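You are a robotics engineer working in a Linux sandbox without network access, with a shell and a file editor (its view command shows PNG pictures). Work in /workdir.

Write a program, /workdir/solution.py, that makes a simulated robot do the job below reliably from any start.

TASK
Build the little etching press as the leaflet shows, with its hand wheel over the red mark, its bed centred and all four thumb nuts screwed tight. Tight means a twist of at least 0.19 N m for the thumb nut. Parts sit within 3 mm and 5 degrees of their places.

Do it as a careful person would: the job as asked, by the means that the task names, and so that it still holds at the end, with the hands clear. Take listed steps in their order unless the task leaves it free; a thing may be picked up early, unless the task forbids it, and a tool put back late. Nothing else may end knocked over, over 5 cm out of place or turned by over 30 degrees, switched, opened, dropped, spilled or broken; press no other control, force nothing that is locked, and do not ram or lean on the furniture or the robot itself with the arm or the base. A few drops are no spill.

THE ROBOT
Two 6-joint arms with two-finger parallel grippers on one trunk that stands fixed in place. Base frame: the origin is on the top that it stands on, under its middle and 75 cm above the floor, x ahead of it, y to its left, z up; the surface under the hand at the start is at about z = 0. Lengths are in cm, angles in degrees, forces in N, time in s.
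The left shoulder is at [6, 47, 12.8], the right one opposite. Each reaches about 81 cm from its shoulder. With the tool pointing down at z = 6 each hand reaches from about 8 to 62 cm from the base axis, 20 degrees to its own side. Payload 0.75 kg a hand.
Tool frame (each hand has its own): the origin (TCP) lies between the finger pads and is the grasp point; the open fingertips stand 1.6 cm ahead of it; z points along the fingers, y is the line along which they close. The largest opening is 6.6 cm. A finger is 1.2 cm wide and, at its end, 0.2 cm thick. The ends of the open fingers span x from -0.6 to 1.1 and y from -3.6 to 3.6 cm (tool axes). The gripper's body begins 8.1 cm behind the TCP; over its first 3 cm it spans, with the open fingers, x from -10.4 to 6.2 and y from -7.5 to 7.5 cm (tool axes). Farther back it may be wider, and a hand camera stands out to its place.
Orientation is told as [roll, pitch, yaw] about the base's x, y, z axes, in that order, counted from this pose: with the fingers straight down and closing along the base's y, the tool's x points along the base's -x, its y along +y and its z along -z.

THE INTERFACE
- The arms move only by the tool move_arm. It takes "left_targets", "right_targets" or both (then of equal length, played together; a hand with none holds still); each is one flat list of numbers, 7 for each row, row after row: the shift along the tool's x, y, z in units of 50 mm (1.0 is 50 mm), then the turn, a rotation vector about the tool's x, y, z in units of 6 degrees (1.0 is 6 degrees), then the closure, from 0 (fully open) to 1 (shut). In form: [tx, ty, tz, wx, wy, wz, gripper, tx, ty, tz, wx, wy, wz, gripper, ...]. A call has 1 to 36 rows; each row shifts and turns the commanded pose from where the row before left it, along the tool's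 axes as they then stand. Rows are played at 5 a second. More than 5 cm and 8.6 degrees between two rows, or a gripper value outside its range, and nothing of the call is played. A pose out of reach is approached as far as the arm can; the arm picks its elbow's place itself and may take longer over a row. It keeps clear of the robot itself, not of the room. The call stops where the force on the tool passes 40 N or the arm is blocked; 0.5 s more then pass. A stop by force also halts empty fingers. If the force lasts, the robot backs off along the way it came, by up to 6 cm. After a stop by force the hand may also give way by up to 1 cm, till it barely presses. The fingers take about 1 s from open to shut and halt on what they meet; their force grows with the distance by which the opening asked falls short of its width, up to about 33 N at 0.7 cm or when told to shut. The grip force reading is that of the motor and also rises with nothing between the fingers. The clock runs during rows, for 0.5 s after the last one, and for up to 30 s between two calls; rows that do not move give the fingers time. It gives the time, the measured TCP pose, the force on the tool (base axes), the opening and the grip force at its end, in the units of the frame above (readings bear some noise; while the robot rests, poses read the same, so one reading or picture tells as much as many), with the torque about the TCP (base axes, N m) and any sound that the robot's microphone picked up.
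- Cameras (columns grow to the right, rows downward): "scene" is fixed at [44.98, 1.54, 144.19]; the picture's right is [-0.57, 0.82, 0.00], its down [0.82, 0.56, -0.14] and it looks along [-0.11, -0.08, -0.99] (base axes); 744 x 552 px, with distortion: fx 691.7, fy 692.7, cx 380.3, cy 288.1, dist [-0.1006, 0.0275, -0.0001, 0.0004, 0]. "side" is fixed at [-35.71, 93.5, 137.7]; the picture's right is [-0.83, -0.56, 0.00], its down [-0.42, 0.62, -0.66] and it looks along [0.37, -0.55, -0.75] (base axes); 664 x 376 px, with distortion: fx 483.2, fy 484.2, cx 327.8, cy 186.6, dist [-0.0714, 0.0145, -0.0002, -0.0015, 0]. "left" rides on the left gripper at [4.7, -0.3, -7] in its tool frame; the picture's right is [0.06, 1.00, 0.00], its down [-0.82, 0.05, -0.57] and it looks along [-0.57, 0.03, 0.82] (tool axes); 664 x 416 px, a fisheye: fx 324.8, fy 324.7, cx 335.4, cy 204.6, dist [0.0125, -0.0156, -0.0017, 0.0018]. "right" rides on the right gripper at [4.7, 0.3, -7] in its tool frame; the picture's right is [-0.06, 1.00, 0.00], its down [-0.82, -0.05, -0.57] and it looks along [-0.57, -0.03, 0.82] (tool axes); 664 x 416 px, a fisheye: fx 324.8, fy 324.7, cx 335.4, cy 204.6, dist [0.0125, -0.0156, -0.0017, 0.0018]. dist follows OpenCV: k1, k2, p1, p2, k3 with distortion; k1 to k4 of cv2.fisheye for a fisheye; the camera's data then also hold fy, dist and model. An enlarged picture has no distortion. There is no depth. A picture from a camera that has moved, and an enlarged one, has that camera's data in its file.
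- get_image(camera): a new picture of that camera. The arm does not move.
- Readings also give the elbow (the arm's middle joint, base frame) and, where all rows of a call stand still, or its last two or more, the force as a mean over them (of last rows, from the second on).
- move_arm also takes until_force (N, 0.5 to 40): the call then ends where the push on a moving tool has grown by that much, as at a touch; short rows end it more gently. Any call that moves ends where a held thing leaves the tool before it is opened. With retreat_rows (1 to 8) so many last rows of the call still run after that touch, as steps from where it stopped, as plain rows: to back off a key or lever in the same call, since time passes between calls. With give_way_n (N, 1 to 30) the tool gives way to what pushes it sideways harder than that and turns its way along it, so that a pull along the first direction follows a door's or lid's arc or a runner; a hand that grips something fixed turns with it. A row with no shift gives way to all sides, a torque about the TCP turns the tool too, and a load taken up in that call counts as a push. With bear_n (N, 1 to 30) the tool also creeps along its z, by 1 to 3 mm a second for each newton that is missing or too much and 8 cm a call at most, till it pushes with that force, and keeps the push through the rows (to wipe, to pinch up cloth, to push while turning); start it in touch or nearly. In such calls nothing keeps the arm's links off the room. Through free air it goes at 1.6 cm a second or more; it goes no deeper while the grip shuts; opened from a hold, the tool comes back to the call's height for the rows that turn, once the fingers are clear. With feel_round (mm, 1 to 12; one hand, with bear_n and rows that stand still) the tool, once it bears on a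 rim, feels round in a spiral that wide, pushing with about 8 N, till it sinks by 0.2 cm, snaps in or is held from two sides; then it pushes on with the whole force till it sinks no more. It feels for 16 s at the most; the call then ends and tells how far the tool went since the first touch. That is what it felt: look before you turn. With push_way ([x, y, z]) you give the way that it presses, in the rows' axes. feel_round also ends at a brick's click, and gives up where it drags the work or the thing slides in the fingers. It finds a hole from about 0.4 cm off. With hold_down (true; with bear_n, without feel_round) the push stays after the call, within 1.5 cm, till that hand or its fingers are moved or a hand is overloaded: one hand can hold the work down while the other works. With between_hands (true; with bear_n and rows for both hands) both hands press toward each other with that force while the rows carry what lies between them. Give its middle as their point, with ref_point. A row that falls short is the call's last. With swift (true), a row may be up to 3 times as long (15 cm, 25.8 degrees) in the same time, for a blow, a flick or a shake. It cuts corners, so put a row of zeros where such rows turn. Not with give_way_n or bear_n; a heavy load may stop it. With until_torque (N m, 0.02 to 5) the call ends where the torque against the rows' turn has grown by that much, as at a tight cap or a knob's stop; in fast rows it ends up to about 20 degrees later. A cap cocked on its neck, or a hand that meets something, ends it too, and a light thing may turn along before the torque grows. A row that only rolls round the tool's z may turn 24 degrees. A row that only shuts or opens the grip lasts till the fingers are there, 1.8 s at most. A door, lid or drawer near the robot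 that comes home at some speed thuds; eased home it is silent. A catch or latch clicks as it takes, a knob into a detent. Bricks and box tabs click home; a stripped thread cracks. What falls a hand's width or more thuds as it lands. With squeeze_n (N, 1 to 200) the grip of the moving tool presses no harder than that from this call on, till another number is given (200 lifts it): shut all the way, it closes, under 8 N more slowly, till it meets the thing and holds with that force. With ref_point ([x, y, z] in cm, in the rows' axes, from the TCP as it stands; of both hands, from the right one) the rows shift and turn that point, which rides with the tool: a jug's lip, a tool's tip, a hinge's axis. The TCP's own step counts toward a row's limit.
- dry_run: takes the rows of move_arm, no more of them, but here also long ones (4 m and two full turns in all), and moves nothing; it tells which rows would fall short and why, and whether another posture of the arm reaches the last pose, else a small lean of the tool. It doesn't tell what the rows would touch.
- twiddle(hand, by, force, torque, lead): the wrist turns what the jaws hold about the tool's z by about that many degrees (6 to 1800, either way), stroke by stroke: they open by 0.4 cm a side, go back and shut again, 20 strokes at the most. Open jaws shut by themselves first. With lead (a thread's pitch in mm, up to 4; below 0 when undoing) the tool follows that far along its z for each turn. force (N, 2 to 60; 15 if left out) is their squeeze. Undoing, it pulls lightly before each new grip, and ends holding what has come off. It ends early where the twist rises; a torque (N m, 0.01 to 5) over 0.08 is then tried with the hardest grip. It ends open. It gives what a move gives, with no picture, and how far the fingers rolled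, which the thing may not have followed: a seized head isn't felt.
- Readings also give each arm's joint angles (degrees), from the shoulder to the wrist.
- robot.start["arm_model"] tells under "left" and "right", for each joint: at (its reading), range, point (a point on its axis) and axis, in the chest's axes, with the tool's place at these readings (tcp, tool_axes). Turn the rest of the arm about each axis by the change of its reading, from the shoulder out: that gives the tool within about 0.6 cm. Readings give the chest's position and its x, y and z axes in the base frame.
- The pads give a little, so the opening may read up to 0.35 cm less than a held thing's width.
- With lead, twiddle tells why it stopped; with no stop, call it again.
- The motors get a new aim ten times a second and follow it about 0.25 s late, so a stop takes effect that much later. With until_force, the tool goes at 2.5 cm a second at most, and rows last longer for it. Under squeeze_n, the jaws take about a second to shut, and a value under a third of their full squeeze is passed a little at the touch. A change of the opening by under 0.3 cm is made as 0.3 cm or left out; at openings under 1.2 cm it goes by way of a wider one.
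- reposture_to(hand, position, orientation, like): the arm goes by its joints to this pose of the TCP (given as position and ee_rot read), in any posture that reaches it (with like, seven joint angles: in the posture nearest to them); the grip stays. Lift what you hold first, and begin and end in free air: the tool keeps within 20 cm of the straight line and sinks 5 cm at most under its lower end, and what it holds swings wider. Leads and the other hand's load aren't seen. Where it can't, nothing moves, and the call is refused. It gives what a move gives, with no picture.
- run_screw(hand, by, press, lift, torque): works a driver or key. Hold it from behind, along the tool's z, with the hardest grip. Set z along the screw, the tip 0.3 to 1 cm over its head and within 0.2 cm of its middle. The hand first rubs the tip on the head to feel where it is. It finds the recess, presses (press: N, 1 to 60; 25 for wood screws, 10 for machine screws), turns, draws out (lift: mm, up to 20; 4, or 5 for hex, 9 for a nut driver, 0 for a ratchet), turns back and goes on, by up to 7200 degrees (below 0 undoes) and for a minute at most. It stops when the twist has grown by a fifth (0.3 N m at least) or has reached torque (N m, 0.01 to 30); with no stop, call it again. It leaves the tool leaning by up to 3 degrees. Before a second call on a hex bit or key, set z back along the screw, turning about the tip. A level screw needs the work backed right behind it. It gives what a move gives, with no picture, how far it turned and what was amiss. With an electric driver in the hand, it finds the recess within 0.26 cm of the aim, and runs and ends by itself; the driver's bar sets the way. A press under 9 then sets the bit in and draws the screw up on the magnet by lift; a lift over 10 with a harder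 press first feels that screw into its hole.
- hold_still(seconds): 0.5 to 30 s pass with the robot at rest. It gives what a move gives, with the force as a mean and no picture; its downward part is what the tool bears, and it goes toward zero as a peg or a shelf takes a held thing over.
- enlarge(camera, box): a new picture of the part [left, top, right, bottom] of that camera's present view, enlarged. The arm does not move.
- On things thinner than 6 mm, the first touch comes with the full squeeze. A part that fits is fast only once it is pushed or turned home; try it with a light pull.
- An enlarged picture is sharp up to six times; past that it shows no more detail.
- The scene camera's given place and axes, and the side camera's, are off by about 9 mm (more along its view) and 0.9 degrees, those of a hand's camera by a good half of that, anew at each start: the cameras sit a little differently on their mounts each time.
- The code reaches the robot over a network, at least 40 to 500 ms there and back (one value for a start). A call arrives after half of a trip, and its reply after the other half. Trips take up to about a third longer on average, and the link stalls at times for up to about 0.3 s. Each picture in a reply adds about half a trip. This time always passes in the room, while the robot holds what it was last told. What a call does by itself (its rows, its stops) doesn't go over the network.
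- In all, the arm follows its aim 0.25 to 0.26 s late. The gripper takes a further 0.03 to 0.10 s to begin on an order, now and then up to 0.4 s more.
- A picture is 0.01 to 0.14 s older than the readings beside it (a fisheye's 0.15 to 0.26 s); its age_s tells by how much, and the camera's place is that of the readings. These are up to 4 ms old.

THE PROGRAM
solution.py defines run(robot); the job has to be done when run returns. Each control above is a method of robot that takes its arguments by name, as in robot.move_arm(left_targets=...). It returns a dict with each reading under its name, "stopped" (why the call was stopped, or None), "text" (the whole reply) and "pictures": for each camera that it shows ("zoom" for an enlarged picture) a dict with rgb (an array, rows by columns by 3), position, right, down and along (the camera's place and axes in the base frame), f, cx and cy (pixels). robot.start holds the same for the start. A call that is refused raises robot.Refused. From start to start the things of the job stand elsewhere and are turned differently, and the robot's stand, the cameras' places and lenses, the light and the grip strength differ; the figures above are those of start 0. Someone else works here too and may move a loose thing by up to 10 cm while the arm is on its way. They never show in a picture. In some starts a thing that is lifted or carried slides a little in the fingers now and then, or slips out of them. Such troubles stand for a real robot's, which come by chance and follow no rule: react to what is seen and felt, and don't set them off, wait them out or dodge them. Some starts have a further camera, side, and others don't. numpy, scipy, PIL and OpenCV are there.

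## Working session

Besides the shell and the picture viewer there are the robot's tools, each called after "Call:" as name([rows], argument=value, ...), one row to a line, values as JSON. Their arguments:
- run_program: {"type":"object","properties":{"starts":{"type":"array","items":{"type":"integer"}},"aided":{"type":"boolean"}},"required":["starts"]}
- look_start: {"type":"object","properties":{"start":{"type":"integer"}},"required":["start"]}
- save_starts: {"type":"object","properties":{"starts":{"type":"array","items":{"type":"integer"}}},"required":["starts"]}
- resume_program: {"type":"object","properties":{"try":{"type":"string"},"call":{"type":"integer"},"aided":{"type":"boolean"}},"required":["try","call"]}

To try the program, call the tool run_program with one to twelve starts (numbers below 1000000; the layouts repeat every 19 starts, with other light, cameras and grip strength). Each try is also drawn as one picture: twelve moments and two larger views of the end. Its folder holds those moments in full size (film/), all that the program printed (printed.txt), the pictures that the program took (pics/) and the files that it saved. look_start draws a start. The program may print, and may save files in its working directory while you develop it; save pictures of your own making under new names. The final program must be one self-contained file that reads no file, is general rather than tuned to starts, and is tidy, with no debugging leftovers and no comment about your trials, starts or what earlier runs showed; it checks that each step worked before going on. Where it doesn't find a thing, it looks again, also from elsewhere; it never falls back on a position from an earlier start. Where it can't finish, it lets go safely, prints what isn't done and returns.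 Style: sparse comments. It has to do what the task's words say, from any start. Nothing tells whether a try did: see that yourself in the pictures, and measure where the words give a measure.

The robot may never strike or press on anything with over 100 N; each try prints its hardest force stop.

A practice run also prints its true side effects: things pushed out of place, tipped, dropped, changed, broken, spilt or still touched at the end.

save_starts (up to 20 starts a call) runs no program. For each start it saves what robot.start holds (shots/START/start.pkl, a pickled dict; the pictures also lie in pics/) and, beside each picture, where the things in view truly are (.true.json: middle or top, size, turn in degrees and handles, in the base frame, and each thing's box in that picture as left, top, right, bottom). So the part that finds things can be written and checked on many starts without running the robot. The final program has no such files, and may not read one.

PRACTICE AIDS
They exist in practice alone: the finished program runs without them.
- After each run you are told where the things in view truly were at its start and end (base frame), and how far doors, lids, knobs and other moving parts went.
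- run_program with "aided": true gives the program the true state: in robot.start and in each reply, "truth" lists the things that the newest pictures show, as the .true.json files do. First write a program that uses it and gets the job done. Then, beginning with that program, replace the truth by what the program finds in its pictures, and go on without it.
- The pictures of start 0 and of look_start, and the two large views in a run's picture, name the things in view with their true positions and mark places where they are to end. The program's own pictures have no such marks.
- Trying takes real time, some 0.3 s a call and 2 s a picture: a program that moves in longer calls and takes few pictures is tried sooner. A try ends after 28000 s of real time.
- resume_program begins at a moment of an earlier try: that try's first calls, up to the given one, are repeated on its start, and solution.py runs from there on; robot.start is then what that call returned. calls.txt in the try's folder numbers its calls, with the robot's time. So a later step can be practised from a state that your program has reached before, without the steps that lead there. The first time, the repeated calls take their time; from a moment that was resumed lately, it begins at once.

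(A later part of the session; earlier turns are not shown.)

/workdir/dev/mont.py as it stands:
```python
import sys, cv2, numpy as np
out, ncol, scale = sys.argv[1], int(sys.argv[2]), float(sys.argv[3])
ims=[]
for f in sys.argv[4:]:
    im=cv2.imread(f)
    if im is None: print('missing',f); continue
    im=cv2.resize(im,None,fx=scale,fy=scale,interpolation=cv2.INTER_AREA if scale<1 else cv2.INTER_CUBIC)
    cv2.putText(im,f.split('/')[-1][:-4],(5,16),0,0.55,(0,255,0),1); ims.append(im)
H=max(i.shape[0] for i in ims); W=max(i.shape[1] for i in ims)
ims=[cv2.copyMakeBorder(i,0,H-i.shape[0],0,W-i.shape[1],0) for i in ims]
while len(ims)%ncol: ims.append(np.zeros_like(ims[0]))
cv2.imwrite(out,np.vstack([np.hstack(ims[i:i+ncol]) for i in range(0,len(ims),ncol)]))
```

```bash
cd /workdir; grep -v "glide" runs/011_start3/log.txt | sed -n '/top roller \[/,$p' | cut -c1-230; grep "====" runs/011_start3/log.txt
```

```text
   960 c600  fill ======== top roller [0.  0.  6.7] cpu100 MB356
   960 c600   search SEARCH top roller None
   987 c619    survey -> 9
   987 c619    find top roller next 0.17
  1016 c637      go RAISED Stopped('no free way')
  1016 c637     back_off BACK right
  1018 c639    survey -> 8
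  1018 c639    find top roller next 0.30 | 0.54 [ 39.71 -29.77   3.91] yaw0 tilt0.4
  1018 c639   __init__ -> plan 1.3 right (39.7,-29.8,3.9) l9 e98 r0.00 o4.6 | right (32.2,-0.8,8.7) l9 e50 r0.10 o3.9
  1028 c643     fit top roller 0.63 n240 d[-0.23  0.99  0.36  1.06  0.    0.81] all 0.63 0.63 0.63 0.63
  1028 c643   refind -> [ 39.69 -29.89   3.96] yaw-179 tilt1.1
  1028 c643   __init__ -> plan 0.9 right (39.7,-29.9,4.0) l8 e89 r0.00 o4.6 | right (32.2,-0.8,8.7) l9 e48 r0.10 o3.9
  1028 c643   pick right (39.7,-29.9,4.0) l8 e89 r0.00 o4.6
  1038 c649   pick -> ok w2.92
  1038 c649   __init__ -> plan 0.8 right (32.2,-0.8,8.7) l9 e48 r0.10 o3.9
  1044 c652     fit top roller 0.64 n177 d[-0.01 -0.03 -0.11  0.86 -0.02 -0.06] all 0.64
  1044 c652   inspect -> True held [-0.56  0.01  0.8 ] w2.92
  1044 c652     fit base 0.59 n324 d[-0.04  0.06 -0.02  0.06  0.1   0.06] all 0.59
  1044 c652   base_seen -> [-0.02  0.04 -0.02  0.06  0.1   0.06]
  1044 c652   __init__ -> plan 0.3 right (32.2,-0.8,8.7) l8 e47 r0.10 o3.9
  1044 c652   insert right (32.2,-0.8,8.7) l8 e47 r0.10 o3.9
  1051 c657   insert -> in
  1056 c662      fit base 0.59 n368 d[-0.03  0.04 -0.01  0.09  0.07  0.06] all 0.59
  1056 c662    base_seen -> [-0.02  0.03 -0.01  0.09  0.07  0.06]
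  1056 c662     fit top roller 0.69 n173 d[ 0.01 -0.02  0.01  0.32  0.   -0.64] all 0.69
  1056 c662   check_seat -> SEATED [ 0.01 -0.02  0.01]
  1056 c662  fill ======== bridge bar [ 0.  -5.   7.9] cpu109 MB388
  1056 c662   __init__ -> plan 5.8 left (26.6,33.9,1.3) l0 e121 r0.00 o3.4 | left (14.0,0.0,0.5) l0 e68 r0.00 o2.7 | right (14.0,0.0,0.5) l0 e69 r0.00 o2.7 | right (32.2,-5.8,9.9) l0 e50 r0.35 o2.7
  1064 c667     fit bridge bar 0.84 n336 d[-0.    0.09  0.02 -0.59  0.34 -0.01] all 0.84 0.84 0.84 0.60 0.63 0.42 0.63 0.52 0.83
  1064 c667   refind -> [26.59 33.97  1.31] yaw168 tilt0.1
  1064 c667   __init__ -> plan 5.4 left (26.6,34.0,1.3) l0 e121 r0.00 o3.4 | left (14.0,0.0,0.5) l0 e68 r0.00 o2.7 | right (14.0,0.0,0.5) l0 e69 r0.00 o2.7 | right (32.2,-5.8,9.9) l0 e50 r0.35 o2.7
  1064 c667   pick left (26.6,34.0,1.3) l0 e121 r0.00 o3.4
  1073 c672   pick -> ok w1.69
  1073 c672   __init__ -> plan 5.6 left (14.0,0.0,0.5) l0 e68 r0.03 o2.7 | right (14.0,0.0,0.5) l0 e69 r0.00 o2.7 | right (32.2,-5.8,9.9) l0 e50 r0.35 o2.7
  1078 c675     fit bridge bar 0.68 n290 d[ 0.01 -0.   -0.06 -2.13 -0.3  -0.03] all 0.68
  1078 c675   inspect -> True held [ 0.08 -0.01  1.25] w1.69
  1078 c675   __init__ -> plan 5.6 left (14.0,0.0,0.5) l2 e65 r0.03 o2.7 | right (14.0,0.0,0.5) l0 e69 r0.00 o2.7 | right (32.2,-5.8,9.9) l0 e50 r0.35 o2.7
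  1078 c675   put_down left (14.0,0.0,0.5) l2 e65 r0.03 o2.7
  1085 c679   __init__ -> plan 1.8 right (14.0,0.1,0.4) l0 e68 r0.00 o3.4 | right (32.2,-5.8,9.9) l0 e50 r0.35 o2.7
  1095 c684     fit bridge bar 0.86 n288 d[ 0.26  0.06 -0.04  2.05  0.32  0.28] all 0.86 0.86 0.86 0.49 0.65 0.53 0.65 0.57 0.76
  1095 c684   refind -> [13.94  0.06  0.46] yaw0 tilt2.1
  1095 c684   __init__ -> plan 1.5 right (13.9,0.1,0.5) l2 e71 r0.02 o3.4 | right (32.2,-5.8,9.9) l0 e50 r0.35 o2.7
  1095 c684   pick right (13.9,0.1,0.5) l2 e71 r0.02 o3.4
  1105 c691   pick -> ok w1.69
  1105 c691   __init__ -> plan 1.9 right (32.2,-5.8,9.9) l1 e60 r0.90 o2.7
  1112 c694     fit bridge bar 0.75 n182 d[ 0.06 -0.03 -0.12  0.1   3.42 -0.48] all 0.75
  1112 c694   inspect -> True held [1.91 0.03 1.23] w1.69
  1112 c694     fit base 0.76 n126 d[ 0.01 -0.   -0.01 -0.02  0.01 -0.01] all 0.76
  1112 c694   base_seen -> [ 0.01  0.   -0.01 -0.02  0.01 -0.01]
  1112 c694   __init__ -> plan 1.3 right (32.2,-5.8,9.9) l4 e62 r0.90 o2.7
  1112 c694   insert right (32.2,-5.8,9.9) l4 e62 r0.90 o2.7
  1120 c701   insert -> in
  1124 c706      fit base 0.74 n263 d[ 0.01 -0.01  0.   -0.13  0.03  0.01] all 0.74
  1124 c706    base_seen -> [ 0.01  0.01  0.   -0.13  0.03  0.01]
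  1124 c706     fit bridge bar 0.80 n175 d[-0.01 -0.06  0.03  0.09  0.02 -0.01] all 0.80
  1124 c706   check_seat -> SEATED [-0.01 -0.06  0.03]
  1124 c706  fill ======== bridge bar [0.  5.  7.9] cpu116 MB388
  1124 c706   __init__ -> plan 2.0 left (26.9,42.5,1.0) l6 e125 r0.00 o3.4 | left (32.1,4.2,9.9) l0 e49 r0.60 o2.7
  1137 c711     fit bridge bar 0.82 n342 d[ 0.08 -0.01 -0.05 -2.54 -3.61  0.87] all 0.82 0.82 0.82 0.48 0.64 0.43 0.62 0.42 0.45
  1137 c711   refind -> [26.93 42.45  0.99] yaw68 tilt7.5
  1137 c711   __init__ -> plan 1.6 left (26.9,42.4,1.0) l7 e129 r0.00 o3.4 | left (32.1,4.2,9.9) l0 e49 r0.60 o2.7
  1137 c711   pick left (26.9,42.4,1.0) l7 e129 r0.00 o3.4
  1147 c718   pick -> ok w1.69
  1147 c718   __init__ -> plan 1.2 left (32.1,4.2,9.9) l0 e48 r0.60 o2.7
  1152 c721     fit bridge bar 0.76 n296 d[-0.09 -0.01 -0.03 -1.92  2.38  0.21] all 0.76
  1152 c721   inspect -> True held [-1.23 -0.01  1.42] w1.69
  1152 c721     fit base 0.67 n52 d[ 0.09  0.08 -0.02  0.12 -0.11  0.08] all 0.67
  1152 c721   base_seen -> [ 0.07  0.06 -0.02  0.12 -0.11  0.08]
  1152 c721   __init__ -> plan 1.1 left (32.1,4.2,9.9) l3 e47 r0.60 o2.7
  1152 c721   insert left (32.1,4.2,9.9) l3 e47 r0.60 o2.7
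  1157 c725   insert -> in
  1161 c730      fit base 0.60 n272 d[ 0.07  0.07  0.03  0.03 -0.07  0.07] all 0.60
  1161 c730    base_seen -> [ 0.06  0.07  0.03  0.03 -0.07  0.07]
  1161 c730     fit bridge bar 0.81 n214 d[ 0.06 -0.06  0.01  0.07  0.61  0.45] all 0.81
  1161 c730   check_seat -> SEATED [ 0.06 -0.06  0.01]
  1161 c730  fill ======== thumb nut [-3.   -5.    9.25] cpu118 MB388
  1161 c730   __init__ -> plan 1.7 right (27.4,-44.8,0.9) l0 e129 r0.00 o4.0 | right (29.2,-5.8,11.2) l0 e60 r0.35 o3.2
  1168 c735     fit thumb nut 0.64 n154 d[-0.    0.04  0.21 -1.8  -0.89 -0.01] all 0.64 0.33 0.64 0.29 0.21 0.33 0.53
  1168 c735   refind -> [ 27.44 -44.76   1.06] yaw0 tilt2.0
  1168 c735   __init__ -> plan 1.3 right (27.4,-44.8,1.1) l2 e129 r0.00 o4.0 | right (29.2,-5.8,11.2) l0 e60 r0.35 o3.2
  1168 c735   pick right (27.4,-44.8,1.1) l2 e129 r0.00 o4.0
  1175 c740   pick -> ok w2.23
  1175 c740   __init__ -> plan 1.3 right (29.2,-5.8,11.2) l0 e60 r0.35 o3.2
  1183 c743     fit thumb nut 0.61 n114 d[-0.06 -0.06 -0.18  3.43 -5.37  0.03] all 0.61
  1183 c743   inspect -> True held [-0.07  0.02  1.13] w2.2
  1183 c743     fit base 0.38 n115 d[ 0.03 -0.04  0.01 -0.09 -0.02 -0.02] all 0.38
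  1183 c743   base_seen -> [ 0.03 -0.03  0.01 -0.09 -0.02 -0.02]
  1183 c743   __init__ -> plan 1.0 right (29.2,-5.8,11.2) l6 e52 r0.35 o3.2
  1183 c743   insert right (29.2,-5.8,11.2) l6 e52 r0.35 o3.2
  1186 c746    screw None
  1188 c747     down nut [0.16 0.05 1.57] tilt 6.4 j6 -153 w 2.2 F [0.1, 1.3, 1.0] [-0.02, 0.02, 0.07] 
  1229 c750     twiddle nut [-0.03  0.05  0.93] tilt 7.6 j6 26 w 3.56 F [-0.9, -3.1, -0.4] [0.0, 0.05, 0.0] clock: 1228.8 | left_position: [34.04, 40.58, 24.79] | left_ee_rot: [-2.3, -0.4, 1.6] | left_wrist_force: [1.1, -0.1, 0.5]
  1229 c750     -6.29, 13.21]
right_ee_rot: [-3.1, 6.5, 33.4]
right_wrist_force: [-0.9, -3.1, -0.4]
right_mean force: [-0.94, -1.67, -0.36]
right_ft_torque: [0.0, 0.05, 0.0]
right_grip_width: 3.56
right_gripper_force: 0.0
right_joint angles: [59.4, 29.5, 0.0, 66.2, 0.1, 91.5, 25.7]
right_elbow: [16.19, -29.82, 36.0]
chest position: [-0.01, 0.01, 12.78]
chest axes: [[1.0, 0.0, 0.0], [0.0, 1.0, 0.0], [0.0, 0.0, 1.0]]
hardest press of base, trunk or arm so far: 42 N
stops so far: 1
fingers rolled: 720.0
strokes: 5
  1290 c753     twiddle nut [ 0.03 -0.02 -0.11] tilt 7.2 j6 153 w 5.54 F [0.7, 1.1, 1.3] [0.0, 0.02, 0.04] clock: 1290.1 | left_position: [34.03, 40.6, 24.83] | left_ee_rot: [-2.3, -0.5, 1.6] | left_wrist_force: [-0.6, -0.4, -0.8]
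  1290 c753     17, -6.24, 12.16]
right_ee_rot: [-3.2, -6.0, -93.9]
right_wrist_force: [0.7, 1.1, 1.3]
right_mean force: [1.16, 1.51, 1.16]
right_ft_torque: [0.0, 0.02, 0.04]
right_grip_width: 5.54
right_gripper_force: 0.1
right_joint angles: [59.3, 29.7, 0.0, 67.8, 0.2, 89.3, 153.3]
right_elbow: [16.2, -29.8, 35.9]
chest position: [-0.01, 0.01, 12.78]
chest axes: [[1.0, 0.0, 0.0], [0.0, 1.0, 0.0], [0.0, 0.0, 1.0]]
hardest press of base, trunk or arm so far: 42 N
stops so far: 1
fingers rolled: 850.0
strokes: 6
  1320 c756     STOP twiddle clock: 1319.9 | left_position: [34.02, 40.6, 24.83] | left_ee_rot: [-2.3, -0.5, 1.6] | left_wrist_force: [-0.2, -1.3, -0.9] | left_mean force: [0.05, 0.02, 0.01] | left_ft_torque: [-0.01, 0.02, -0.04] 
  1320 c756     twiddle nut [ 0.07 -0.66 -0.85] tilt 8.4 j6 -20 w 2.66 F [-0.9, -3.7, 0.8] [-0.2, -0.08, -0.16] clock: 1319.9 | left_position: [34.02, 40.6, 24.83] | left_ee_rot: [-2.3, -0.5, 1.6] | left_wrist_force: [-0.2, -1.3, 
  1320 c756     .8, 79.3]
right_wrist_force: [-0.9, -3.7, 0.8]
right_mean force: [-1.22, -4.89, 2.94]
right_ft_torque: [-0.2, -0.08, -0.16]
right_grip_width: 2.66
right_gripper_force: 13.1
right_joint angles: [58.9, 29.6, 0.0, 69.5, -0.3, 89.1, -20.3]
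right_elbow: [16.29, -29.9, 36.0]
chest position: [-0.01, 0.01, 12.78]
chest axes: [[1.0, 0.0, 0.0], [0.0, 1.0, 0.0], [0.0, 0.0, 1.0]]
hardest press of base, trunk or arm so far: 42 N
stops so far: 1
fingers rolled: 0.0
strokes: 0
stopped: the grip shut on nothing
  1322 c759     STOP twiddle clock: 1322.5 | left_position: [34.02, 40.6, 24.83] | left_ee_rot: [-2.3, -0.5, 1.6] | left_wrist_force: [0.3, -0.3, 0.0] | left_mean force: [0.3, -0.03, -0.1] | left_ft_torque: [-0.01, 0.0, -0.02] | l
  1322 c759     twiddle nut [ 0.   -0.65 -0.82] tilt 8.4 j6 -20 w 2.52 F [-1.6, -5.6, 0.0] [-0.1, -0.09, -0.11] clock: 1322.5 | left_position: [34.02, 40.6, 24.83] | left_ee_rot: [-2.3, -0.5, 1.6] | left_wrist_force: [0.3, -0.3, 0
  1322 c759     ight_wrist_force: [-1.6, -5.6, 0.0]
right_mean force: [-2.39, -5.51, 1.59]
right_ft_torque: [-0.1, -0.09, -0.11]
right_grip_width: 2.52
right_gripper_force: 15.9
right_joint angles: [59.0, 29.6, 0.0, 69.5, -0.3, 89.2, -20.1]
right_elbow: [16.29, -29.9, 36.0]
chest position: [-0.01, 0.01, 12.78]
chest axes: [[1.0, 0.0, 0.0], [0.0, 1.0, 0.0], [0.0, 0.0, 1.0]]
hardest press of base, trunk or arm so far: 42 N
stops so far: 1
fingers rolled: 0.0
strokes: 0
stopped: the jaws are shut, and hold nothing
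  1370 c762     STOP twiddle clock: 1370.1 | left_position: [34.02, 40.6, 24.84] | left_ee_rot: [-2.3, -0.5, 1.5] | left_wrist_force: [0.5, -0.6, 0.4] | left_mean force: [0.0, 0.02, -0.06] | left_ft_torque: [0.0, 0.01, 0.0] | left
  1370 c762     twiddle nut [-0.29 -0.01 -1.67] tilt 7.9 j6 63 w 6.59 F [0.3, 0.4, 0.5] [-0.01, 0.06, 0.01] clock: 1370.1 | left_position: [34.02, 40.6, 24.84] | left_ee_rot: [-2.3, -0.5, 1.5] | left_wrist_force: [0.5, -0.6, 0.4] 
  1370 c762     force: [0.3, 0.4, 0.5]
right_mean force: [0.04, -0.1, 0.09]
right_ft_torque: [-0.01, 0.06, 0.01]
right_grip_width: 6.59
right_gripper_force: 0.1
right_joint angles: [59.5, 30.1, 0.0, 70.2, 0.5, 87.1, 62.5]
right_elbow: [16.29, -29.62, 35.81]
chest position: [-0.01, 0.01, 12.78]
chest axes: [[1.0, 0.0, 0.0], [0.0, 1.0, 0.0], [0.0, 0.0, 1.0]]
hardest press of base, trunk or arm so far: 42 N
stops so far: 1
fingers rolled: 92.0
strokes: 2
stopped: the twist at the wrist rose to the torque asked for
  1370 c764     screw RAISED Unfinished('probe')
  1370 c764    insert RAISED Unfinished('probe')
  1370 c764   fill RAISED Unfinished('probe')
  1376 c766   STOP move_arm clock: 1376.0 | left_position: [34.2, 40.57, 25.08] | left_ee_rot: [-2.4, -1.1, 1.5] | left_wrist_force: [-2.1, 0.6, -1.7] | left_ft_torque: [-0.02, -0.04, -0.03] | left_grip_width: 6.59 | left_gripper_
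  1376 c766   go RAISED Stopped('stopped in row 18 (right hand): the held thing left the tool; the commanded pose is now the measured one')
  1376 c766  back_off BACK right
  1378 c768  END 119.113623578
   116 c70  fill ======== bearing block [ 0.  -5.   1.5] cpu25 MB356
   201 c109  fill ======== bearing block [0.  5.  1.5] cpu31 MB356
   242 c135  fill ======== lower roller [0.  0.  2.3] cpu33 MB356
   279 c163  fill ======== thin roller [-7.5  0.   3. ] cpu34 MB356
   306 c184  fill ======== thin roller [7.5 0.  3. ] cpu35 MB356
   341 c213  fill ======== sleeve [-3.  -5.   3.7] cpu37 MB356
   446 c291  fill ======== sleeve [-3.   5.   3.7] cpu49 MB356
   493 c322  fill ======== sleeve [ 3.  -5.   3.7] cpu53 MB356
   550 c352  fill ======== sleeve [3.  5.  3.7] cpu58 MB356
   767 c469  fill ======== bed [0.  0.  4.4] cpu87 MB356
   803 c494  fill ======== bearing block [ 0.  -5.   5.9] cpu88 MB356
   909 c574  fill ======== bearing block [0.  5.  5.9] cpu96 MB356
   960 c600  fill ======== top roller [0.  0.  6.7] cpu100 MB356
  1056 c662  fill ======== bridge bar [ 0.  -5.   7.9] cpu109 MB388
  1124 c706  fill ======== bridge bar [0.  5.  7.9] cpu116 MB388
  1161 c730  fill ======== thumb nut [-3.   -5.    9.25] cpu118 MB388
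```

View /workdir/runs/011_start3/film.png

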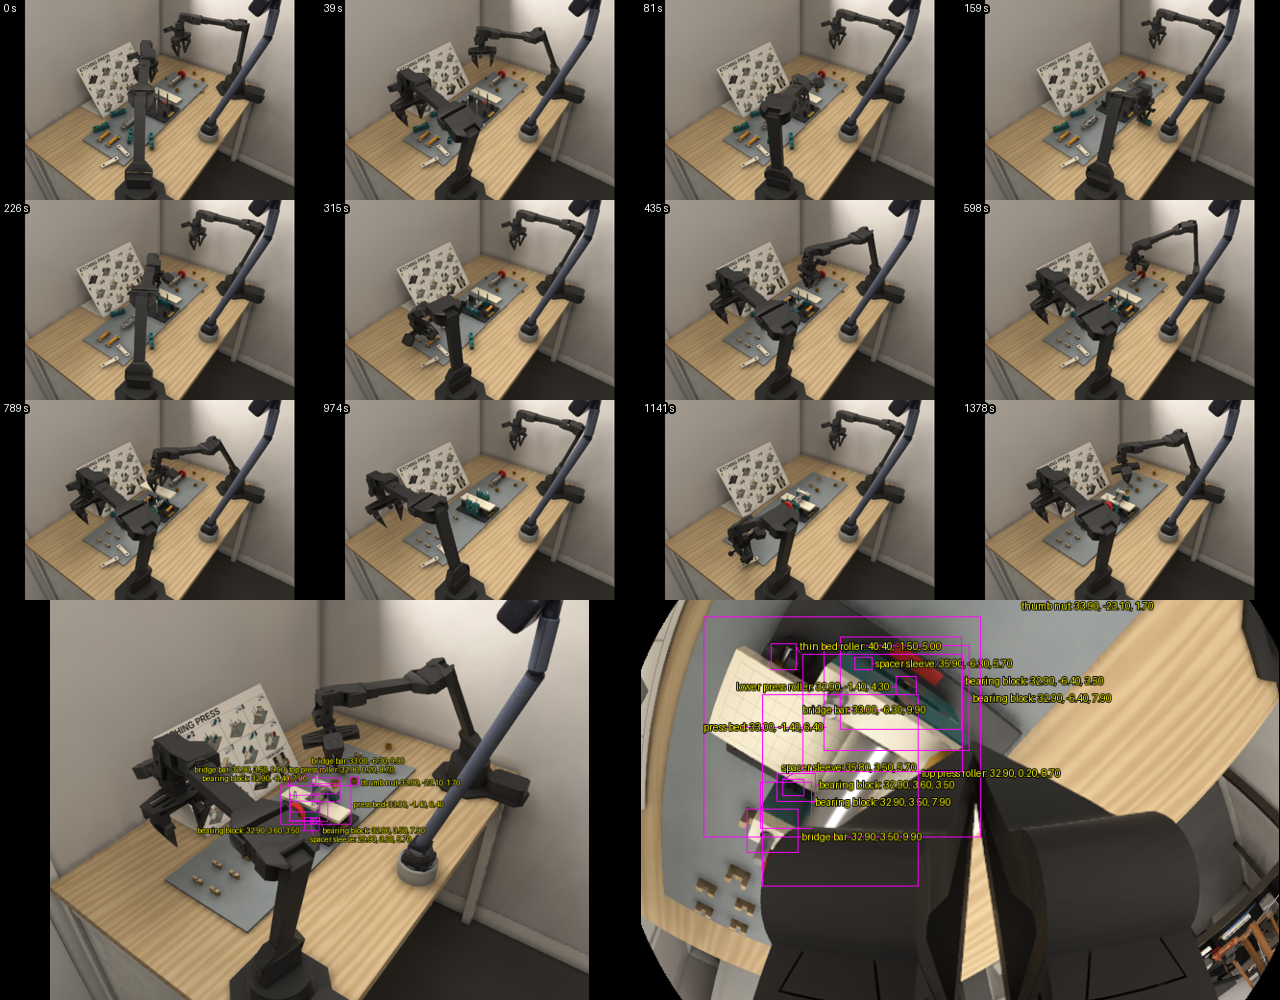

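```bash
cd /workdir && python3 dev/mont.py pics/m.png 3 0.6 runs/011_start3/s07*.png; ls runs/011_start3/s07*; for s in 0; do grep -v "glide" runs/011_start$s/log.txt | sed -n '/find top/,$p' | cut -c1-200 | head -70; done
```

```text
runs/011_start3/s0747.png
runs/011_start3/s0750.png
runs/011_start3/s0753.png
runs/011_start3/s0756.png
runs/011_start3/s0759.png
runs/011_start3/s0762.png
   122 c70  find top roller next 0.16
   122 c70  find bed next 0.31 | 0.65 [ 33.72 -21.81   1.38] yaw-1 tilt0.0
   122 c70  find bearing block next 0.36 | 0.64 [48.39 10.95  2.27] yaw131 tilt0.1 | 0.58 [26.1   6.31  2.28] yaw13 tilt0.0 | 0.52 [48.1  22.13  2.04] yaw113 tilt0.7 | 0.50 [24.55 20.91  2.57] yaw2 ti
   122 c70  find bridge bar next 0.38 | 0.64 [30.72 34.02  1.24] yaw-0 tilt0.0 | 0.57 [28.5  26.29  0.92] yaw-1 tilt2.9
   122 c70  find thin roller next 0.00 | 0.64 [43.21 26.39  1.91] yaw-1 tilt0.5 | 0.61 [37.19 26.47  1.88] yaw-1 tilt0.4
   122 c70  find thumb nut next 0.00 | 0.71 [ 18.09 -35.07   0.63] yaw-0 tilt1.5 | 0.69 [ 36.59 -51.5    1.09] yaw-0 tilt0.8 | 0.66 [ 28.57 -37.51   1.64] yaw-0 tilt0.0 | 0.67 [ 12.69 -13.57   0.85] y
   122 c70  find lower roller next 0.33 | 0.35 [ 51.67 -20.72   1.28] yaw-1 tilt0.1
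   122 c70  find sleeve next 0.47 | 0.66 [ 19.76 -11.72   0.69] yaw0 tilt0.0 | 0.55 [ 19.45 -53.01   0.69] yaw0 tilt0.0 | 0.51 [ 19.17 -23.57   0.69] yaw0 tilt0.0 | 0.49 [ 18.63 -40.36   0.3 ] yaw0 ti
   122 c70  fill ======== bearing block [ 0.  -5.   1.5] cpu25 MB359
   122 c70   __init__ -> plan 3.0 right (26.1,6.3,2.3) l9 e39 r0.00 o3.4 | right (33.4,-12.0,3.5) l9 e62 r1.30 o2.7
   156 c75     fit bearing block 0.76 n348 d[-0.11 -0.14 -0.12 -1.1  -0.63 -0.14] all 0.76 0.74 0.71 0.75 0.51 0.57 0.41 0.38 0.35 0.38 0.74 0.49 0.68
   156 c75   refind -> [25.99  6.17  2.17] yaw13 tilt1.3
   156 c75   __init__ -> plan 2.7 right (26.0,6.2,2.2) l9 e38 r0.00 o3.4 | right (33.4,-12.0,3.5) l9 e62 r1.30 o2.7
   156 c75   pick right (26.0,6.2,2.2) l9 e38 r0.00 o3.4
   168 c83   pick -> ok w1.76
   168 c83   __init__ -> plan 1.5 right (33.4,-12.0,3.5) l9 e61 r0.60 o2.7
   175 c86     fit bearing block 0.71 n288 d[-0.01  0.06  0.02  0.16 -0.43  0.81] all 0.71
   175 c86   inspect -> True held [0.06 0.06 1.47] w1.76
   175 c86     fit base 0.70 n345 d[ 0.08  0.02 -0.03  0.02 -0.16  0.02] all 0.70
   175 c86   base_seen -> [ 0.05  0.02 -0.03  0.02 -0.16  0.02]
   175 c86   __init__ -> plan 1.2 right (33.4,-12.0,3.5) l10 e61 r0.60 o2.7
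   175 c86   insert right (33.4,-12.0,3.5) l10 e61 r0.60 o2.7
   181 c89   insert -> in
   186 c94      fit base 0.71 n492 d[ 0.04 -0.01 -0.04  0.01 -0.07 -0.06] all 0.71
   186 c94    base_seen -> [ 0.03 -0.01 -0.04  0.01 -0.07 -0.06]
   186 c94     fit bearing block 0.80 n218 d[-0.02  0.05 -0.01 -0.08  0.02 -0.01] all 0.80
   186 c94   check_seat -> SEATED [-0.02  0.05 -0.01]
   186 c94  fill ======== bearing block [0.  5.  1.5] cpu28 MB359
   186 c94   __init__ -> plan 3.6 left (24.6,20.9,2.6) l8 e111 r0.00 o3.4 | left (33.6,-2.0,3.5) l9 e32 r1.30 o2.7
   197 c99     fit bearing block 0.71 n268 d[-0.09 -0.   -0.    0.   -0.13  2.12] all 0.69 0.68 0.71 0.35 0.45 0.49 0.38 0.35 0.37 0.33 0.68 0.38 0.71
   197 c99   refind -> [24.79 20.8   2.29] yaw2 tilt0.0
   197 c99   __init__ -> plan 3.2 left (24.8,20.8,2.3) l9 e114 r0.00 o3.4 | left (33.6,-2.0,3.5) l9 e32 r1.30 o2.7
   197 c99   pick left (24.8,20.8,2.3) l9 e114 r0.00 o3.4
   206 c105   pick -> ok w1.76
   206 c105   __init__ -> plan 3.1 left (33.6,-2.0,3.5) l9 e32 r1.30 o2.7
   209 c108     fit bearing block 0.74 n314 d[ 0.    0.    0.07  0.87 -0.27 -0.11] all 0.74
   209 c108   inspect -> True held [ 0.53 -0.01  0.74] w1.76
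   209 c108     fit base 0.61 n363 d[-0.03  0.01  0.02  0.02  0.09  0.08] all 0.61
   209 c108   base_seen -> [-0.01  0.01  0.02  0.02  0.09  0.08]
   209 c108   __init__ -> plan 2.6 left (33.6,-2.0,3.5) l9 e33 r1.30 o2.7
   209 c108   insert left (33.6,-2.0,3.5) l9 e33 r1.30 o2.7
   216 c112   insert -> in
   221 c117      fit base 0.64 n502 d[ 0.    0.01 -0.06  0.02 -0.04  0.06] all 0.64
   221 c117    base_seen -> [-0.    0.   -0.06  0.02 -0.04  0.06]
   221 c117     fit bearing block 0.74 n214 d[ 0.02 -0.05 -0.01 -0.14 -0.07 -0.06] all 0.74
   221 c117   check_seat -> SEATED [ 0.02 -0.05 -0.01]
   221 c117  fill ======== lower roller [0.  0.  2.3] cpu30 MB359
   221 c117   __init__ -> plan 1.5 right (51.7,-20.7,1.3) l0 e51 r0.11 o4.6 | right (33.5,-7.0,4.3) l0 e56 r0.10 o3.9
   233 c122     fit lower roller 0.63 n174 d[ 0.05  0.16 -0.38  0.81 -0.   -0.77] all 0.52 0.52 0.49 0.63
   233 c122   refind -> [ 51.65 -23.04   1.12] yaw-1 tilt0.8
   233 c122   __init__ -> plan 1.6 right (51.7,-23.0,1.1) l1 e56 r0.21 o4.6 | right (33.5,-7.0,4.3) l0 e54 r0.10 o3.9
   233 c122   pick right (51.7,-23.0,1.1) l1 e56 r0.21 o4.6
   244 c130   pick -> MISSED w4.6
   244 c130   __init__ -> plan 2.0 right (51.7,-23.0,1.1) l1 e57 r0.21 o4.6 | right (33.5,-7.0,4.3) l0 e56 r0.10 o3.9
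   251 c134    search SEARCH lower roller [ 51.65 -23.04   0.  ]
   258 c137     survey -> 1
   258 c137     find lower roller next 0.31
   290 c156     survey -> 9
   290 c156     find lower roller next 0.34 | 0.68 [38.37 11.24  2.91] yaw178 tilt0.5
   290 c156     fit lower roller 0.28 n165 d[-0.22 -0.04  0.05 -0.51 -0.01 -1.44] all 0.26 0.25 0.24 0.28
   290 c156   refind -> [ 51.65 -23.04   1.12] yaw-1 tilt0.8
   290 c156   __init__ -> plan 4.9 left (38.4,11.2,2.9) l0 e71 r0.00 o4.6 | left (14.0,0.0,1.5) l0 e69 r0.00 o3.9 | right (14.0,0.0,1.5) l0 e69 r0.00 o3.9 | right (33.5,-7.0,4.3) l0 e56 r0.10 o3.9
   300 c161     fit lower roller 0.61 n235 d[ 0.25  0.2  -0.27 -0.7   0.02  0.81] all 0.61 0.61 0.61 0.33
   300 c161   refind -> [38.62 11.44  2.64] yaw179 tilt1.2
   300 c161   __init__ -> plan 4.5 left (38.6,11.4,2.6) l1 e72 r0.00 o4.6 | left (14.0,0.0,1.5) l0 e69 r0.00 o3.9 | right (14.0,0.0,1.5) l0 e69 r0.00 o3.9 | right (33.5,-7.0,4.3) l0 e56 r0.10 o3.9
   300 c161   pick left (38.6,11.4,2.6) l1 e72 r0.00 o4.6
   308 c166   pick -> ok w2.93
   308 c166   __init__ -> plan 4.5 left (14.0,0.0,1.5) l0 e69 r0.00 o3.9 | right (14.0,0.0,1.5) l0 e69 r0.00 o3.9 | right (33.5,-7.0,4.3) l0 e56 r0.10 o3.9
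   315 c169     fit lower roller 0.77 n176 d[ 0.02 -0.05 -0.12 -1.06  0.02 -0.  ] all 0.77
   315 c169   inspect -> True held [0.43 0.02 0.82] w2.93
```

View /workdir/pics/m.png

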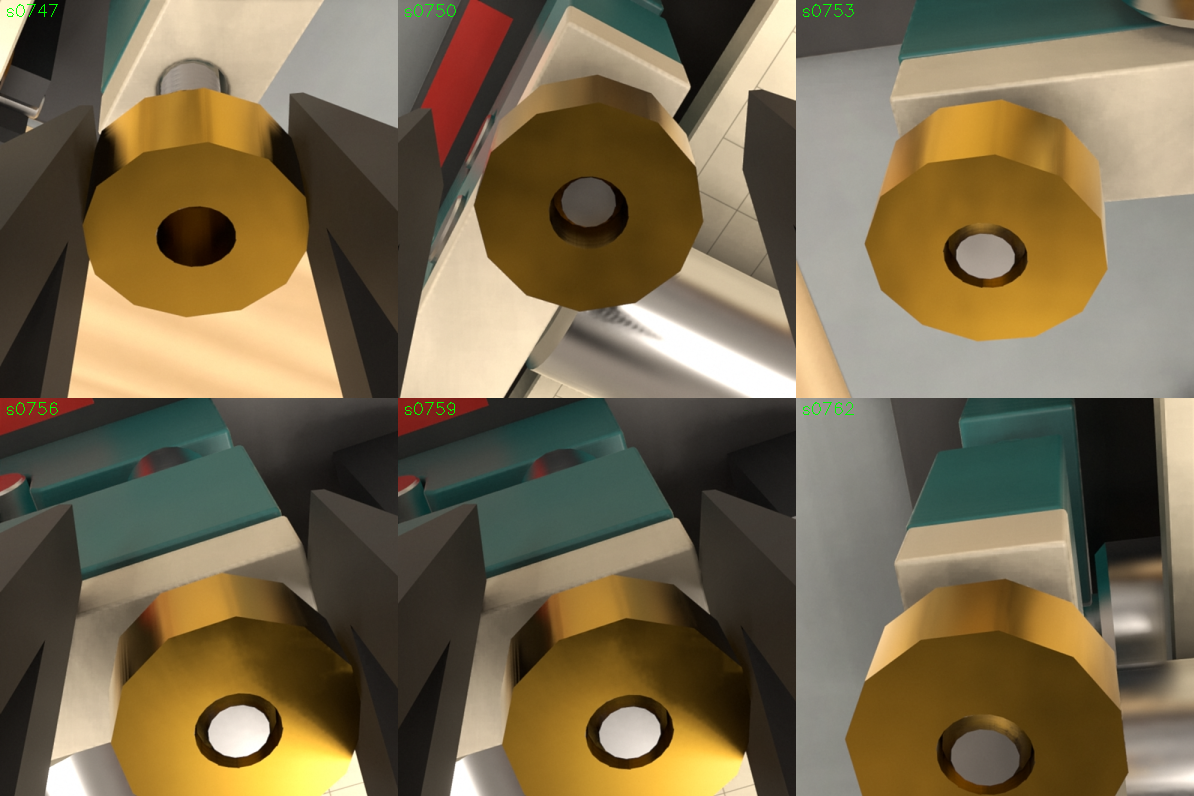

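```bash
cd /workdir && sed -n '/c169   inspect/,$p' runs/011_start0/log.txt | cut -c1-180 | awk 'NR>8' | head -64
```

```text
   331 c178   refind -> [13.85  0.13  1.12] yaw-0 tilt1.9
   331 c178   __init__ -> plan 0.5 right (13.9,0.1,1.1) l2 e71 r0.00 o4.6 | right (33.5,-7.0,4.3) l0 e56 r0.10 o3.9
   331 c178   pick right (13.9,0.1,1.1) l2 e71 r0.00 o4.6
   334 c180    glide -> z4.88 miss [-0.14 -0.02 -0.03  0.18 -0.06  0.53] F[-0.9  1.5  0.8]
   336 c181    glide -> z2.03 miss [-0.14  0.06 -0.15  0.08  0.05 -0.06] F[-0.2  0.1  1.1]
   336 c182    glide -> z2.03 miss [ 0.01 -0.    0.04  0.05 -0.04  0.43] F[1.2 0.3 0.6]
   339 c184    glide -> z7.53 miss [ 0.08  0.11  0.2   0.02 -0.11 -0.13] F[ 0.4  0.6 -4.1]
   339 c184   pick -> ok w2.88
   339 c184   __init__ -> plan 0.5 right (33.5,-7.0,4.3) l0 e54 r0.10 o3.9
   342 c187     fit lower roller 0.74 n179 d[-0.02 -0.03  0.28 -1.94  0.05  0.2 ] all 0.74
   342 c187   inspect -> True held [0.43 0.02 0.55] w2.88
   342 c187     fit base 0.25 n781 d[ 0.09 -0.05  0.01  0.01 -0.11 -0.18] all 0.25
   342 c187   base_seen -> [0. 0. 0. 0. 0. 0.]
   342 c187   __init__ -> plan 0.1 right (33.5,-7.0,4.3) l2 e57 r0.10 o3.9
   342 c187   insert right (33.5,-7.0,4.3) l2 e57 r0.10 o3.9
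   345 c188    glide -> z7.41 miss [ 0.2   0.06  0.03 -0.02 -0.23 -0.46] F[ 0.4  0.8 -1. ]
   346 c189    glide -> z7.41 miss [-0.06 -0.13 -0.15 -0.23  0.1  -0.03] F[-2.5 -2.9 -2.1]
   347 c190    glide -> z7.41 miss [ 0.07  0.18  0.23  0.44 -0.1   0.46] F[ 1.2  0.8 -1. ]
   347 c191    glide -> z7.41 miss [-0.08 -0.07 -0.22 -0.22  0.19 -0.12] F[ 0.8  1.4 -3.4]
   348 c192    glide -> z7.41 miss [-0.11  0.08  0.1  -0.12 -0.23 -0.26] F[ 0.   0.8 -0.8]
   349 c193    glide -> z7.41 miss [-0.25  0.06  0.03 -0.14  0.09  0.26] F[ 0.6  0.6 -3.7]
   350 c194    glide -> z7.41 miss [ 0.17 -0.06 -0.01  0.26 -0.01 -0.12] F[ 2.7  3.6 -2.3]
   351 c195    glide -> z7.41 miss [ 0.16 -0.1  -0.02  0.16  0.1  -0.12] F[ 2.   3.  -1.8]
   352 c196    glide -> z7.41 miss [ 0.03 -0.01 -0.06 -0.23 -0.12 -0.25] F[ 2.2  3.4 -1.9]
   353 c197    glide -> z6.06 miss [-0.03  0.09 -0.05  0.03  0.18  0.37] F[ 1.1  0.6 -1.2]
   354 c198    glide -> z4.96 miss [ 0.36 -0.19  0.09  0.02 -0.25 -0.22] F[-0.9 -1.2  0.4]
   354 c198   insert -> in
   358 c200   glide -> z15.84 miss [-0.01  0.11 -0.1  -0.28  0.25  0.25] F[ 0.3  0.1 -1.2]
   360 c203      fit base 0.32 n717 d[-0.22 -0.06 -0.05 -0.09  0.38  0.01] all 0.32
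   360 c203    base_seen -> [0. 0. 0. 0. 0. 0.]
   360 c203     fit lower roller 0.60 n186 d[-0.35 -0.06 -1.08  1.56 -0.02 -0.21] all 0.24 0.54 0.52 0.60 0.29 0.28
   360 c203   check_seat -> NOT SEATED [-0.34 -0.07  0.12]
   360 c203   __init__ -> plan 0.1 right (33.1,-7.0,4.4) l2 e57 r0.00 o4.6 | right (33.5,-7.0,4.3) l0 e54 r0.10 o3.9
   362 c207     fit lower roller 0.58 n196 d[-0.03  0.38 -0.75  1.63 -0.03 -0.1 ] all 0.58 0.58
   362 c207   refind -> [33.11 -6.64  3.67] yaw-1 tilt3.2
   362 c207   __init__ -> plan 0.1 right (33.1,-6.6,3.7) l3 e57 r0.00 o4.6 | right (33.5,-7.0,4.3) l0 e54 r0.10 o3.9
   362 c207   pick right (33.1,-6.6,3.7) l3 e57 r0.00 o4.6
   366 c209    glide -> z7.54 miss [ 0.11 -0.01  0.06  0.27 -0.57 -0.21] F[-0.4  1.   1.3]
   367 c210    glide -> z4.59 miss [-0.02  0.08 -0.14 -0.07  0.27 -0.28] F[0.  0.5 0.7]
   371 c212    glide -> z16.41 miss [0.   0.19 0.14 0.25 0.14 0.12] F[ 0.6  0.1 -3.9]
   371 c212   pick -> ok w2.77
   371 c212   __init__ -> plan 0.1 right (33.5,-7.0,4.3) l0 e55 r0.10 o3.9
   372 c215     fit lower roller 0.71 n177 d[-0.03 -0.09  0.57 -3.34  0.05  0.04] all 0.71
   372 c215   inspect -> True held [0.36 0.03 0.37] w2.77
   372 c215     fit base 0.26 n794 d[-0.22 -0.02 -0.01 -0.01  0.37 -0.15] all 0.26
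   372 c215   base_seen -> [0. 0. 0. 0. 0. 0.]
   372 c215   __init__ -> plan 0.2 right (33.5,-7.0,4.3) l4 e59 r0.10 o3.9
   372 c215   insert right (33.5,-7.0,4.3) l4 e59 r0.10 o3.9
   374 c216    glide -> z7.24 miss [ 0.11 -0.06  0.15  0.43 -0.1  -0.53] F[-0.5  0.8 -0.5]
   375 c217    glide -> z7.24 miss [ 0.06  0.    0.15  0.2  -0.07  0.25] F[ 2.3  3.9 -1.9]
   376 c218    glide -> z7.24 miss [ 0.06  0.04 -0.02  0.12  0.01 -0.14] F[ 1.3  3.4 -2.4]
   378 c219    glide -> z5.89 miss [-0.13 -0.01 -0.17 -0.31  0.09  0.17] F[-0.8 -0.3 -0.7]
   379 c220    glide -> z4.79 miss [ 0.3  -0.15 -0.22 -0.32 -0.23 -0.23] F[-2.1 -1.2  3.9]
   379 c220   insert -> in
   383 c222   glide -> z15.67 miss [-0.01  0.13 -0.18 -0.07  0.25  0.15] F[ 0.1  0.3 -1.5]
   384 c225      fit base 0.21 n702 d[ 0.04  0.03 -0.04 -0.01 -0.1  -0.01] all 0.21
   384 c225    base_seen -> [0. 0. 0. 0. 0. 0.]
   384 c225     fit lower roller 0.53 n192 d[-0.36  0.28 -0.53  2.59 -0.03 -0.81] all 0.21 0.53 0.53 0.38 0.36 0.28
   384 c225   check_seat -> NOT SEATED [-0.37  0.27 -0.53]
   384 c225   __init__ -> plan 0.1 right (33.1,-6.7,3.8) l3 e57 r0.00 o4.6 | right (33.5,-7.0,4.3) l0 e54 r0.10 o3.9
   386 c229     fit lower roller 0.60 n196 d[ 0.01 -0.   -0.13  1.11 -0.03  0.04] all 0.60 0.52
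   386 c229   refind -> [33.14 -6.68  3.64] yaw-2 tilt3.7
   386 c229   __init__ -> plan 0.1 right (33.1,-6.7,3.6) l4 e58 r0.00 o4.6 | right (33.5,-7.0,4.3) l0 e54 r0.10 o3.9
   386 c229   pick right (33.1,-6.7,3.6) l4 e58 r0.00 o4.6
```

```bash
cd /workdir && grep -E "====|STOP|RAISED|SOUND|BLOCKED|MISSED|NOT SEATED|SEARCH|base_seen ->|find " runs/011_start17/log.txt | cut -c1-190 | head -90
```

```text
    54 c31    go RAISED Stopped('no free way')
   106 c56    go RAISED Stopped('no free way')
   124 c68    go RAISED Stopped('no free way')
   126 c70  find top roller next 0.28
   126 c70  find bed next 0.42 | 0.83 [ 33.94 -19.04   1.4 ] yaw5 tilt0.1
   126 c70  find bearing block next 0.43 | 0.68 [44.22 37.19  0.71] yaw-172 tilt92.3 | 0.67 [29.27 10.95  2.28] yaw14 tilt0.0 | 0.66 [50.96 21.72  1.81] yaw138 tilt7.7 | 0.63 [26.81 21.6   2
   126 c70  find bridge bar next 0.41 | 0.85 [26.49 35.87  1.05] yaw55 tilt8.2 | 0.73 [26.82 26.58  1.29] yaw0 tilt0.0
   126 c70  find thin roller next 0.00 | 0.68 [35.35 27.19  1.96] yaw0 tilt0.0 | 0.68 [41.35 27.23  1.96] yaw0 tilt0.2
   126 c70  find thumb nut next 0.00 | 0.73 [ 17.76 -15.64   0.85] yaw-0 tilt0.0 | 0.70 [ 37.08 -48.88   0.85] yaw-0 tilt0.0 | 0.68 [ 29.1  -53.02   0.85] yaw0 tilt0.0 | 0.59 [ 30.09 -33.93 
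   126 c70  find lower roller next 0.34 | 0.59 [37.4  12.15  2.46] yaw0 tilt0.1
   126 c70  find sleeve next 0.45 | 0.63 [ 40.48 -40.55   1.6 ] yaw31 tilt90.0 | 0.56 [ 19.11 -43.84   0.8 ] yaw83 tilt90.0 | 0.56 [ 23.12 -32.07   1.51] yaw-0 tilt0.0 | 0.53 [ 39.07 -40.57 
   126 c70  fill ======== bearing block [ 0.  -5.   1.5] cpu25 MB353
   151 c74   refind -> [29.37 10.97  2.08] yaw14 tilt1.7
   184 c93   refind -> [14.2   0.03  1.3 ] yaw-0 tilt0.5
   200 c101   base_seen -> [ 0.   -0.03  0.04  0.01  0.07  0.  ]
   215 c111    base_seen -> [ 0.01 -0.01  0.02 -0.09  0.07  0.05]
   215 c111  fill ======== bearing block [0.  5.  1.5] cpu30 MB353
   229 c116   refind -> [50.89 21.72  1.94] yaw138 tilt9.8
   250 c125   base_seen -> [-0.03 -0.01  0.01  0.01  0.16  0.02]
   263 c134    base_seen -> [-0.02 -0.02 -0.03  0.01  0.03 -0.06]
   263 c134  fill ======== lower roller [0.  0.  2.3] cpu32 MB353
   269 c138   refind -> [37.42 12.1   2.56] yaw0 tilt0.8
   300 c156   refind -> [14.15  0.14  1.09] yaw0 tilt2.8
   312 c165   base_seen -> [0.03 0.01 0.02 0.08 0.01 0.07]
   325 c174    base_seen -> [-0.02 -0.01 -0.01  0.02  0.01  0.11]
   325 c174  fill ======== thin roller [-7.5  0.   3. ] cpu35 MB353
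   335 c179   refind -> [41.32 27.19  1.84] yaw-0 tilt1.2
   348 c187   base_seen -> [-0.01 -0.    0.    0.13  0.1  -0.2 ]
   359 c196    base_seen -> [-0.02 -0.01  0.04  0.04  0.11 -0.08]
   359 c196  fill ======== thin roller [7.5 0.  3. ] cpu37 MB353
   368 c200   refind -> [35.36 27.1   1.93] yaw0 tilt1.7
   399 c217   refind -> [13.99  0.07  0.49] yaw-0 tilt1.2
   416 c227   base_seen -> [ 0.03 -0.05  0.02 -0.06 -0.08  0.02]
   427 c235    base_seen -> [ 0.01  0.   -0.03 -0.12 -0.16 -0.06]
   427 c235   check_seat -> NOT SEATED [-0.04  0.11  0.17]
   430 c239   refind -> [39.95 -6.27  5.13] yaw180 tilt4.4
   442 c248   base_seen -> [-0.    0.   -0.04 -0.   -0.06 -0.02]
   454 c256    base_seen -> [ 0.04 -0.01 -0.02 -0.11 -0.18 -0.02]
   454 c256   check_seat -> NOT SEATED [0.   0.11 0.35]
   457 c260   refind -> [39.97 -6.29  5.18] yaw-180 tilt4.7
   468 c268   base_seen -> [ 0.02  0.01 -0.04  0.   -0.11 -0.05]
   482 c279    base_seen -> [ 0.03 -0.   -0.01 -0.12 -0.15 -0.04]
   482 c279   check_seat -> NOT SEATED [-0.   -0.05  0.33]
   484 c283   refind -> [39.96 -6.48  5.35] yaw180 tilt0.8
   498 c294   base_seen -> [ 0.01 -0.01 -0.04 -0.04 -0.06 -0.  ]
   510 c303    base_seen -> [ 0.02 -0.01 -0.   -0.2  -0.15 -0.1 ]
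   510 c303   check_seat -> NOT SEATED [-0.01  0.12  0.16]
   513 c307   refind -> [39.95 -6.26  5.18] yaw180 tilt4.5
   525 c316   base_seen -> [ 0.01  0.05 -0.06  0.08 -0.08  0.08]
   538 c325    base_seen -> [ 0.03  0.01 -0.01 -0.12 -0.19 -0.06]
   538 c325   check_seat -> NOT SEATED [0.02 0.1  0.13]
   541 c329   refind -> [39.98 -6.27  5.16] yaw180 tilt4.1
   551 c337   base_seen -> [ 0.    0.01 -0.06  0.01 -0.09 -0.02]
   568 c350    base_seen -> [ 0.04 -0.03 -0.02 -0.17 -0.21 -0.05]
   568 c350   check_seat -> NOT SEATED [0.   0.1  0.16]
   571 c354   refind -> [39.98 -6.27  5.16] yaw-180 tilt4.2
   584 c363   base_seen -> [ 0.03  0.01 -0.05 -0.01 -0.14 -0.03]
   594 c371    base_seen -> [ 0.05 -0.02 -0.02 -0.14 -0.2  -0.  ]
   594 c371  fill ======== sleeve [-3.  -5.   3.7] cpu48 MB353
   601 c375   refind -> [ 23.16 -32.09   1.48] yaw-0 tilt0.0
   612 c383   base_seen -> [ 0.03 -0.03 -0.   -0.07 -0.05  0.05]
   625 c392    base_seen -> [ 0.02 -0.04 -0.02 -0.22 -0.09  0.04]
   625 c392  fill ======== sleeve [-3.   5.   3.7] cpu51 MB353
   630 c393    STOP move_arm clock: 629.7 | left_position: [33.17, 42.2, 25.25] | left_ee_rot: [1.5, -1.3, -5.6] | left_wrist_force: [0.5, 0.1, -0.3] | left_ft_torque: [0.0, 0.01, 0.0] | lef
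   630 c393    go RAISED Stopped('out of reach')
   645 c400    search SEARCH sleeve [ 40.48 -40.55   0.  ]
   656 c405     find sleeve next 0.30 | 0.44 [ 42.46 -43.21   1.62] yaw86 tilt87.2
   656 c405   refind -> [ 40.48 -40.55   1.6 ] yaw31 tilt90.0
   661 c406    STOP move_arm clock: 660.9 | left_position: [33.17, 42.2, 25.25] | left_ee_rot: [1.5, -1.3, -5.6] | left_wrist_force: [-0.3, -0.3, -0.1] | left_ft_torque: [-0.02, 0.05, 0.03] 
   661 c406    go RAISED Stopped('out of reach')
   673 c412    search SEARCH sleeve [ 42.46 -43.21   0.  ]
   685 c417     find sleeve next 0.44 | 0.48 [ 18.6  -16.66   1.59] yaw-0 tilt1.0
   685 c417   refind -> [ 42.46 -43.21   1.62] yaw86 tilt87.2
   693 c421    search SEARCH sleeve [ 18.6  -16.66   0.  ]
   703 c426     find sleeve next 0.54 | 0.54 [ 18.83 -43.     1.41] yaw0 tilt1.2
   703 c426   refind -> [ 18.6  -16.66   1.59] yaw-0 tilt1.0
   710 c427    STOP move_arm clock: 710.5 | left_position: [33.17, 42.19, 25.25] | left_ee_rot: [1.5, -1.3, -5.6] | left_wrist_force: [-0.5, -0.1, -0.1] | left_ft_torque: [0.01, -0.02, -0.02
   710 c427    go RAISED Stopped('out of reach')
   722 c430    STOP move_arm clock: 721.6 | left_position: [33.17, 42.2, 25.25] | left_ee_rot: [1.5, -1.3, -5.6] | left_wrist_force: [0.0, 0.0, 0.4] | left_ft_torque: [0.01, -0.05, 0.03] | l
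   722 c430    go RAISED Stopped('out of reach')
   735 c433    STOP move_arm clock: 735.3 | left_position: [33.17, 42.2, 25.25] | left_ee_rot: [1.5, -1.3, -5.6] | left_wrist_force: [-0.1, 0.6, 0.0] | left_ft_torque: [-0.01, -0.02, -0.03] 
   735 c433    go RAISED Stopped('out of reach')
   746 c439   refind -> [ 18.97 -43.77   0.7 ] yaw0 tilt0.0
   758 c445   pick -> MISSED w3.19
   764 c449    search SEARCH sleeve [ 18.97 -43.77   0.  ]
   781 c454     find sleeve next 0.35 | 0.68 [ 14.63 -38.42   0.93] yaw0 tilt1.1
   781 c454   refind -> [ 18.97 -43.77   0.7 ] yaw0 tilt0.0
   789 c455    STOP move_arm clock: 788.8 | left_position: [33.17, 42.19, 25.25] | left_ee_rot: [1.5, -1.3, -5.6] | left_wrist_force: [-0.4, -0.1, 1.2] | left_ft_torque: [-0.04, -0.01, 0.0] 
   789 c455    go RAISED Stopped('out of reach')
   797 c461   refind -> [ 14.49 -38.42   0.61] yaw0 tilt0.2
```

```bash
cd /workdir && ls runs/011_start*/chart*; python3 dev/mont.py pics/m.png 2 0.95 runs/011_start0/chart0070.jpg runs/011_start3/chart0070.jpg runs/011_start13/chart00*.jpg runs/011_start17/chart0070.jpg
```

```text
runs/011_start0/chart0070.jpg
runs/011_start0/chart0137.jpg
runs/011_start0/chart0156.jpg
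runs/011_start13/chart0070.jpg
runs/011_start17/chart0070.jpg
runs/011_start17/chart0405.jpg
runs/011_start17/chart0417.jpg
runs/011_start17/chart0426.jpg
runs/011_start17/chart0454.jpg
runs/011_start17/chart0609.jpg
runs/011_start17/chart0618.jpg
runs/011_start3/chart0070.jpg
runs/011_start3/chart0234.jpg
runs/011_start3/chart0253.jpg
runs/011_start3/chart0332.jpg
runs/011_start3/chart0366.jpg
runs/011_start3/chart0375.jpg
runs/011_start3/chart0392.jpg
runs/011_start3/chart0411.jpg
runs/011_start3/chart0420.jpg
runs/011_start3/chart0439.jpg
runs/011_start3/chart0619.jpg
runs/011_start3/chart0639.jpg
```

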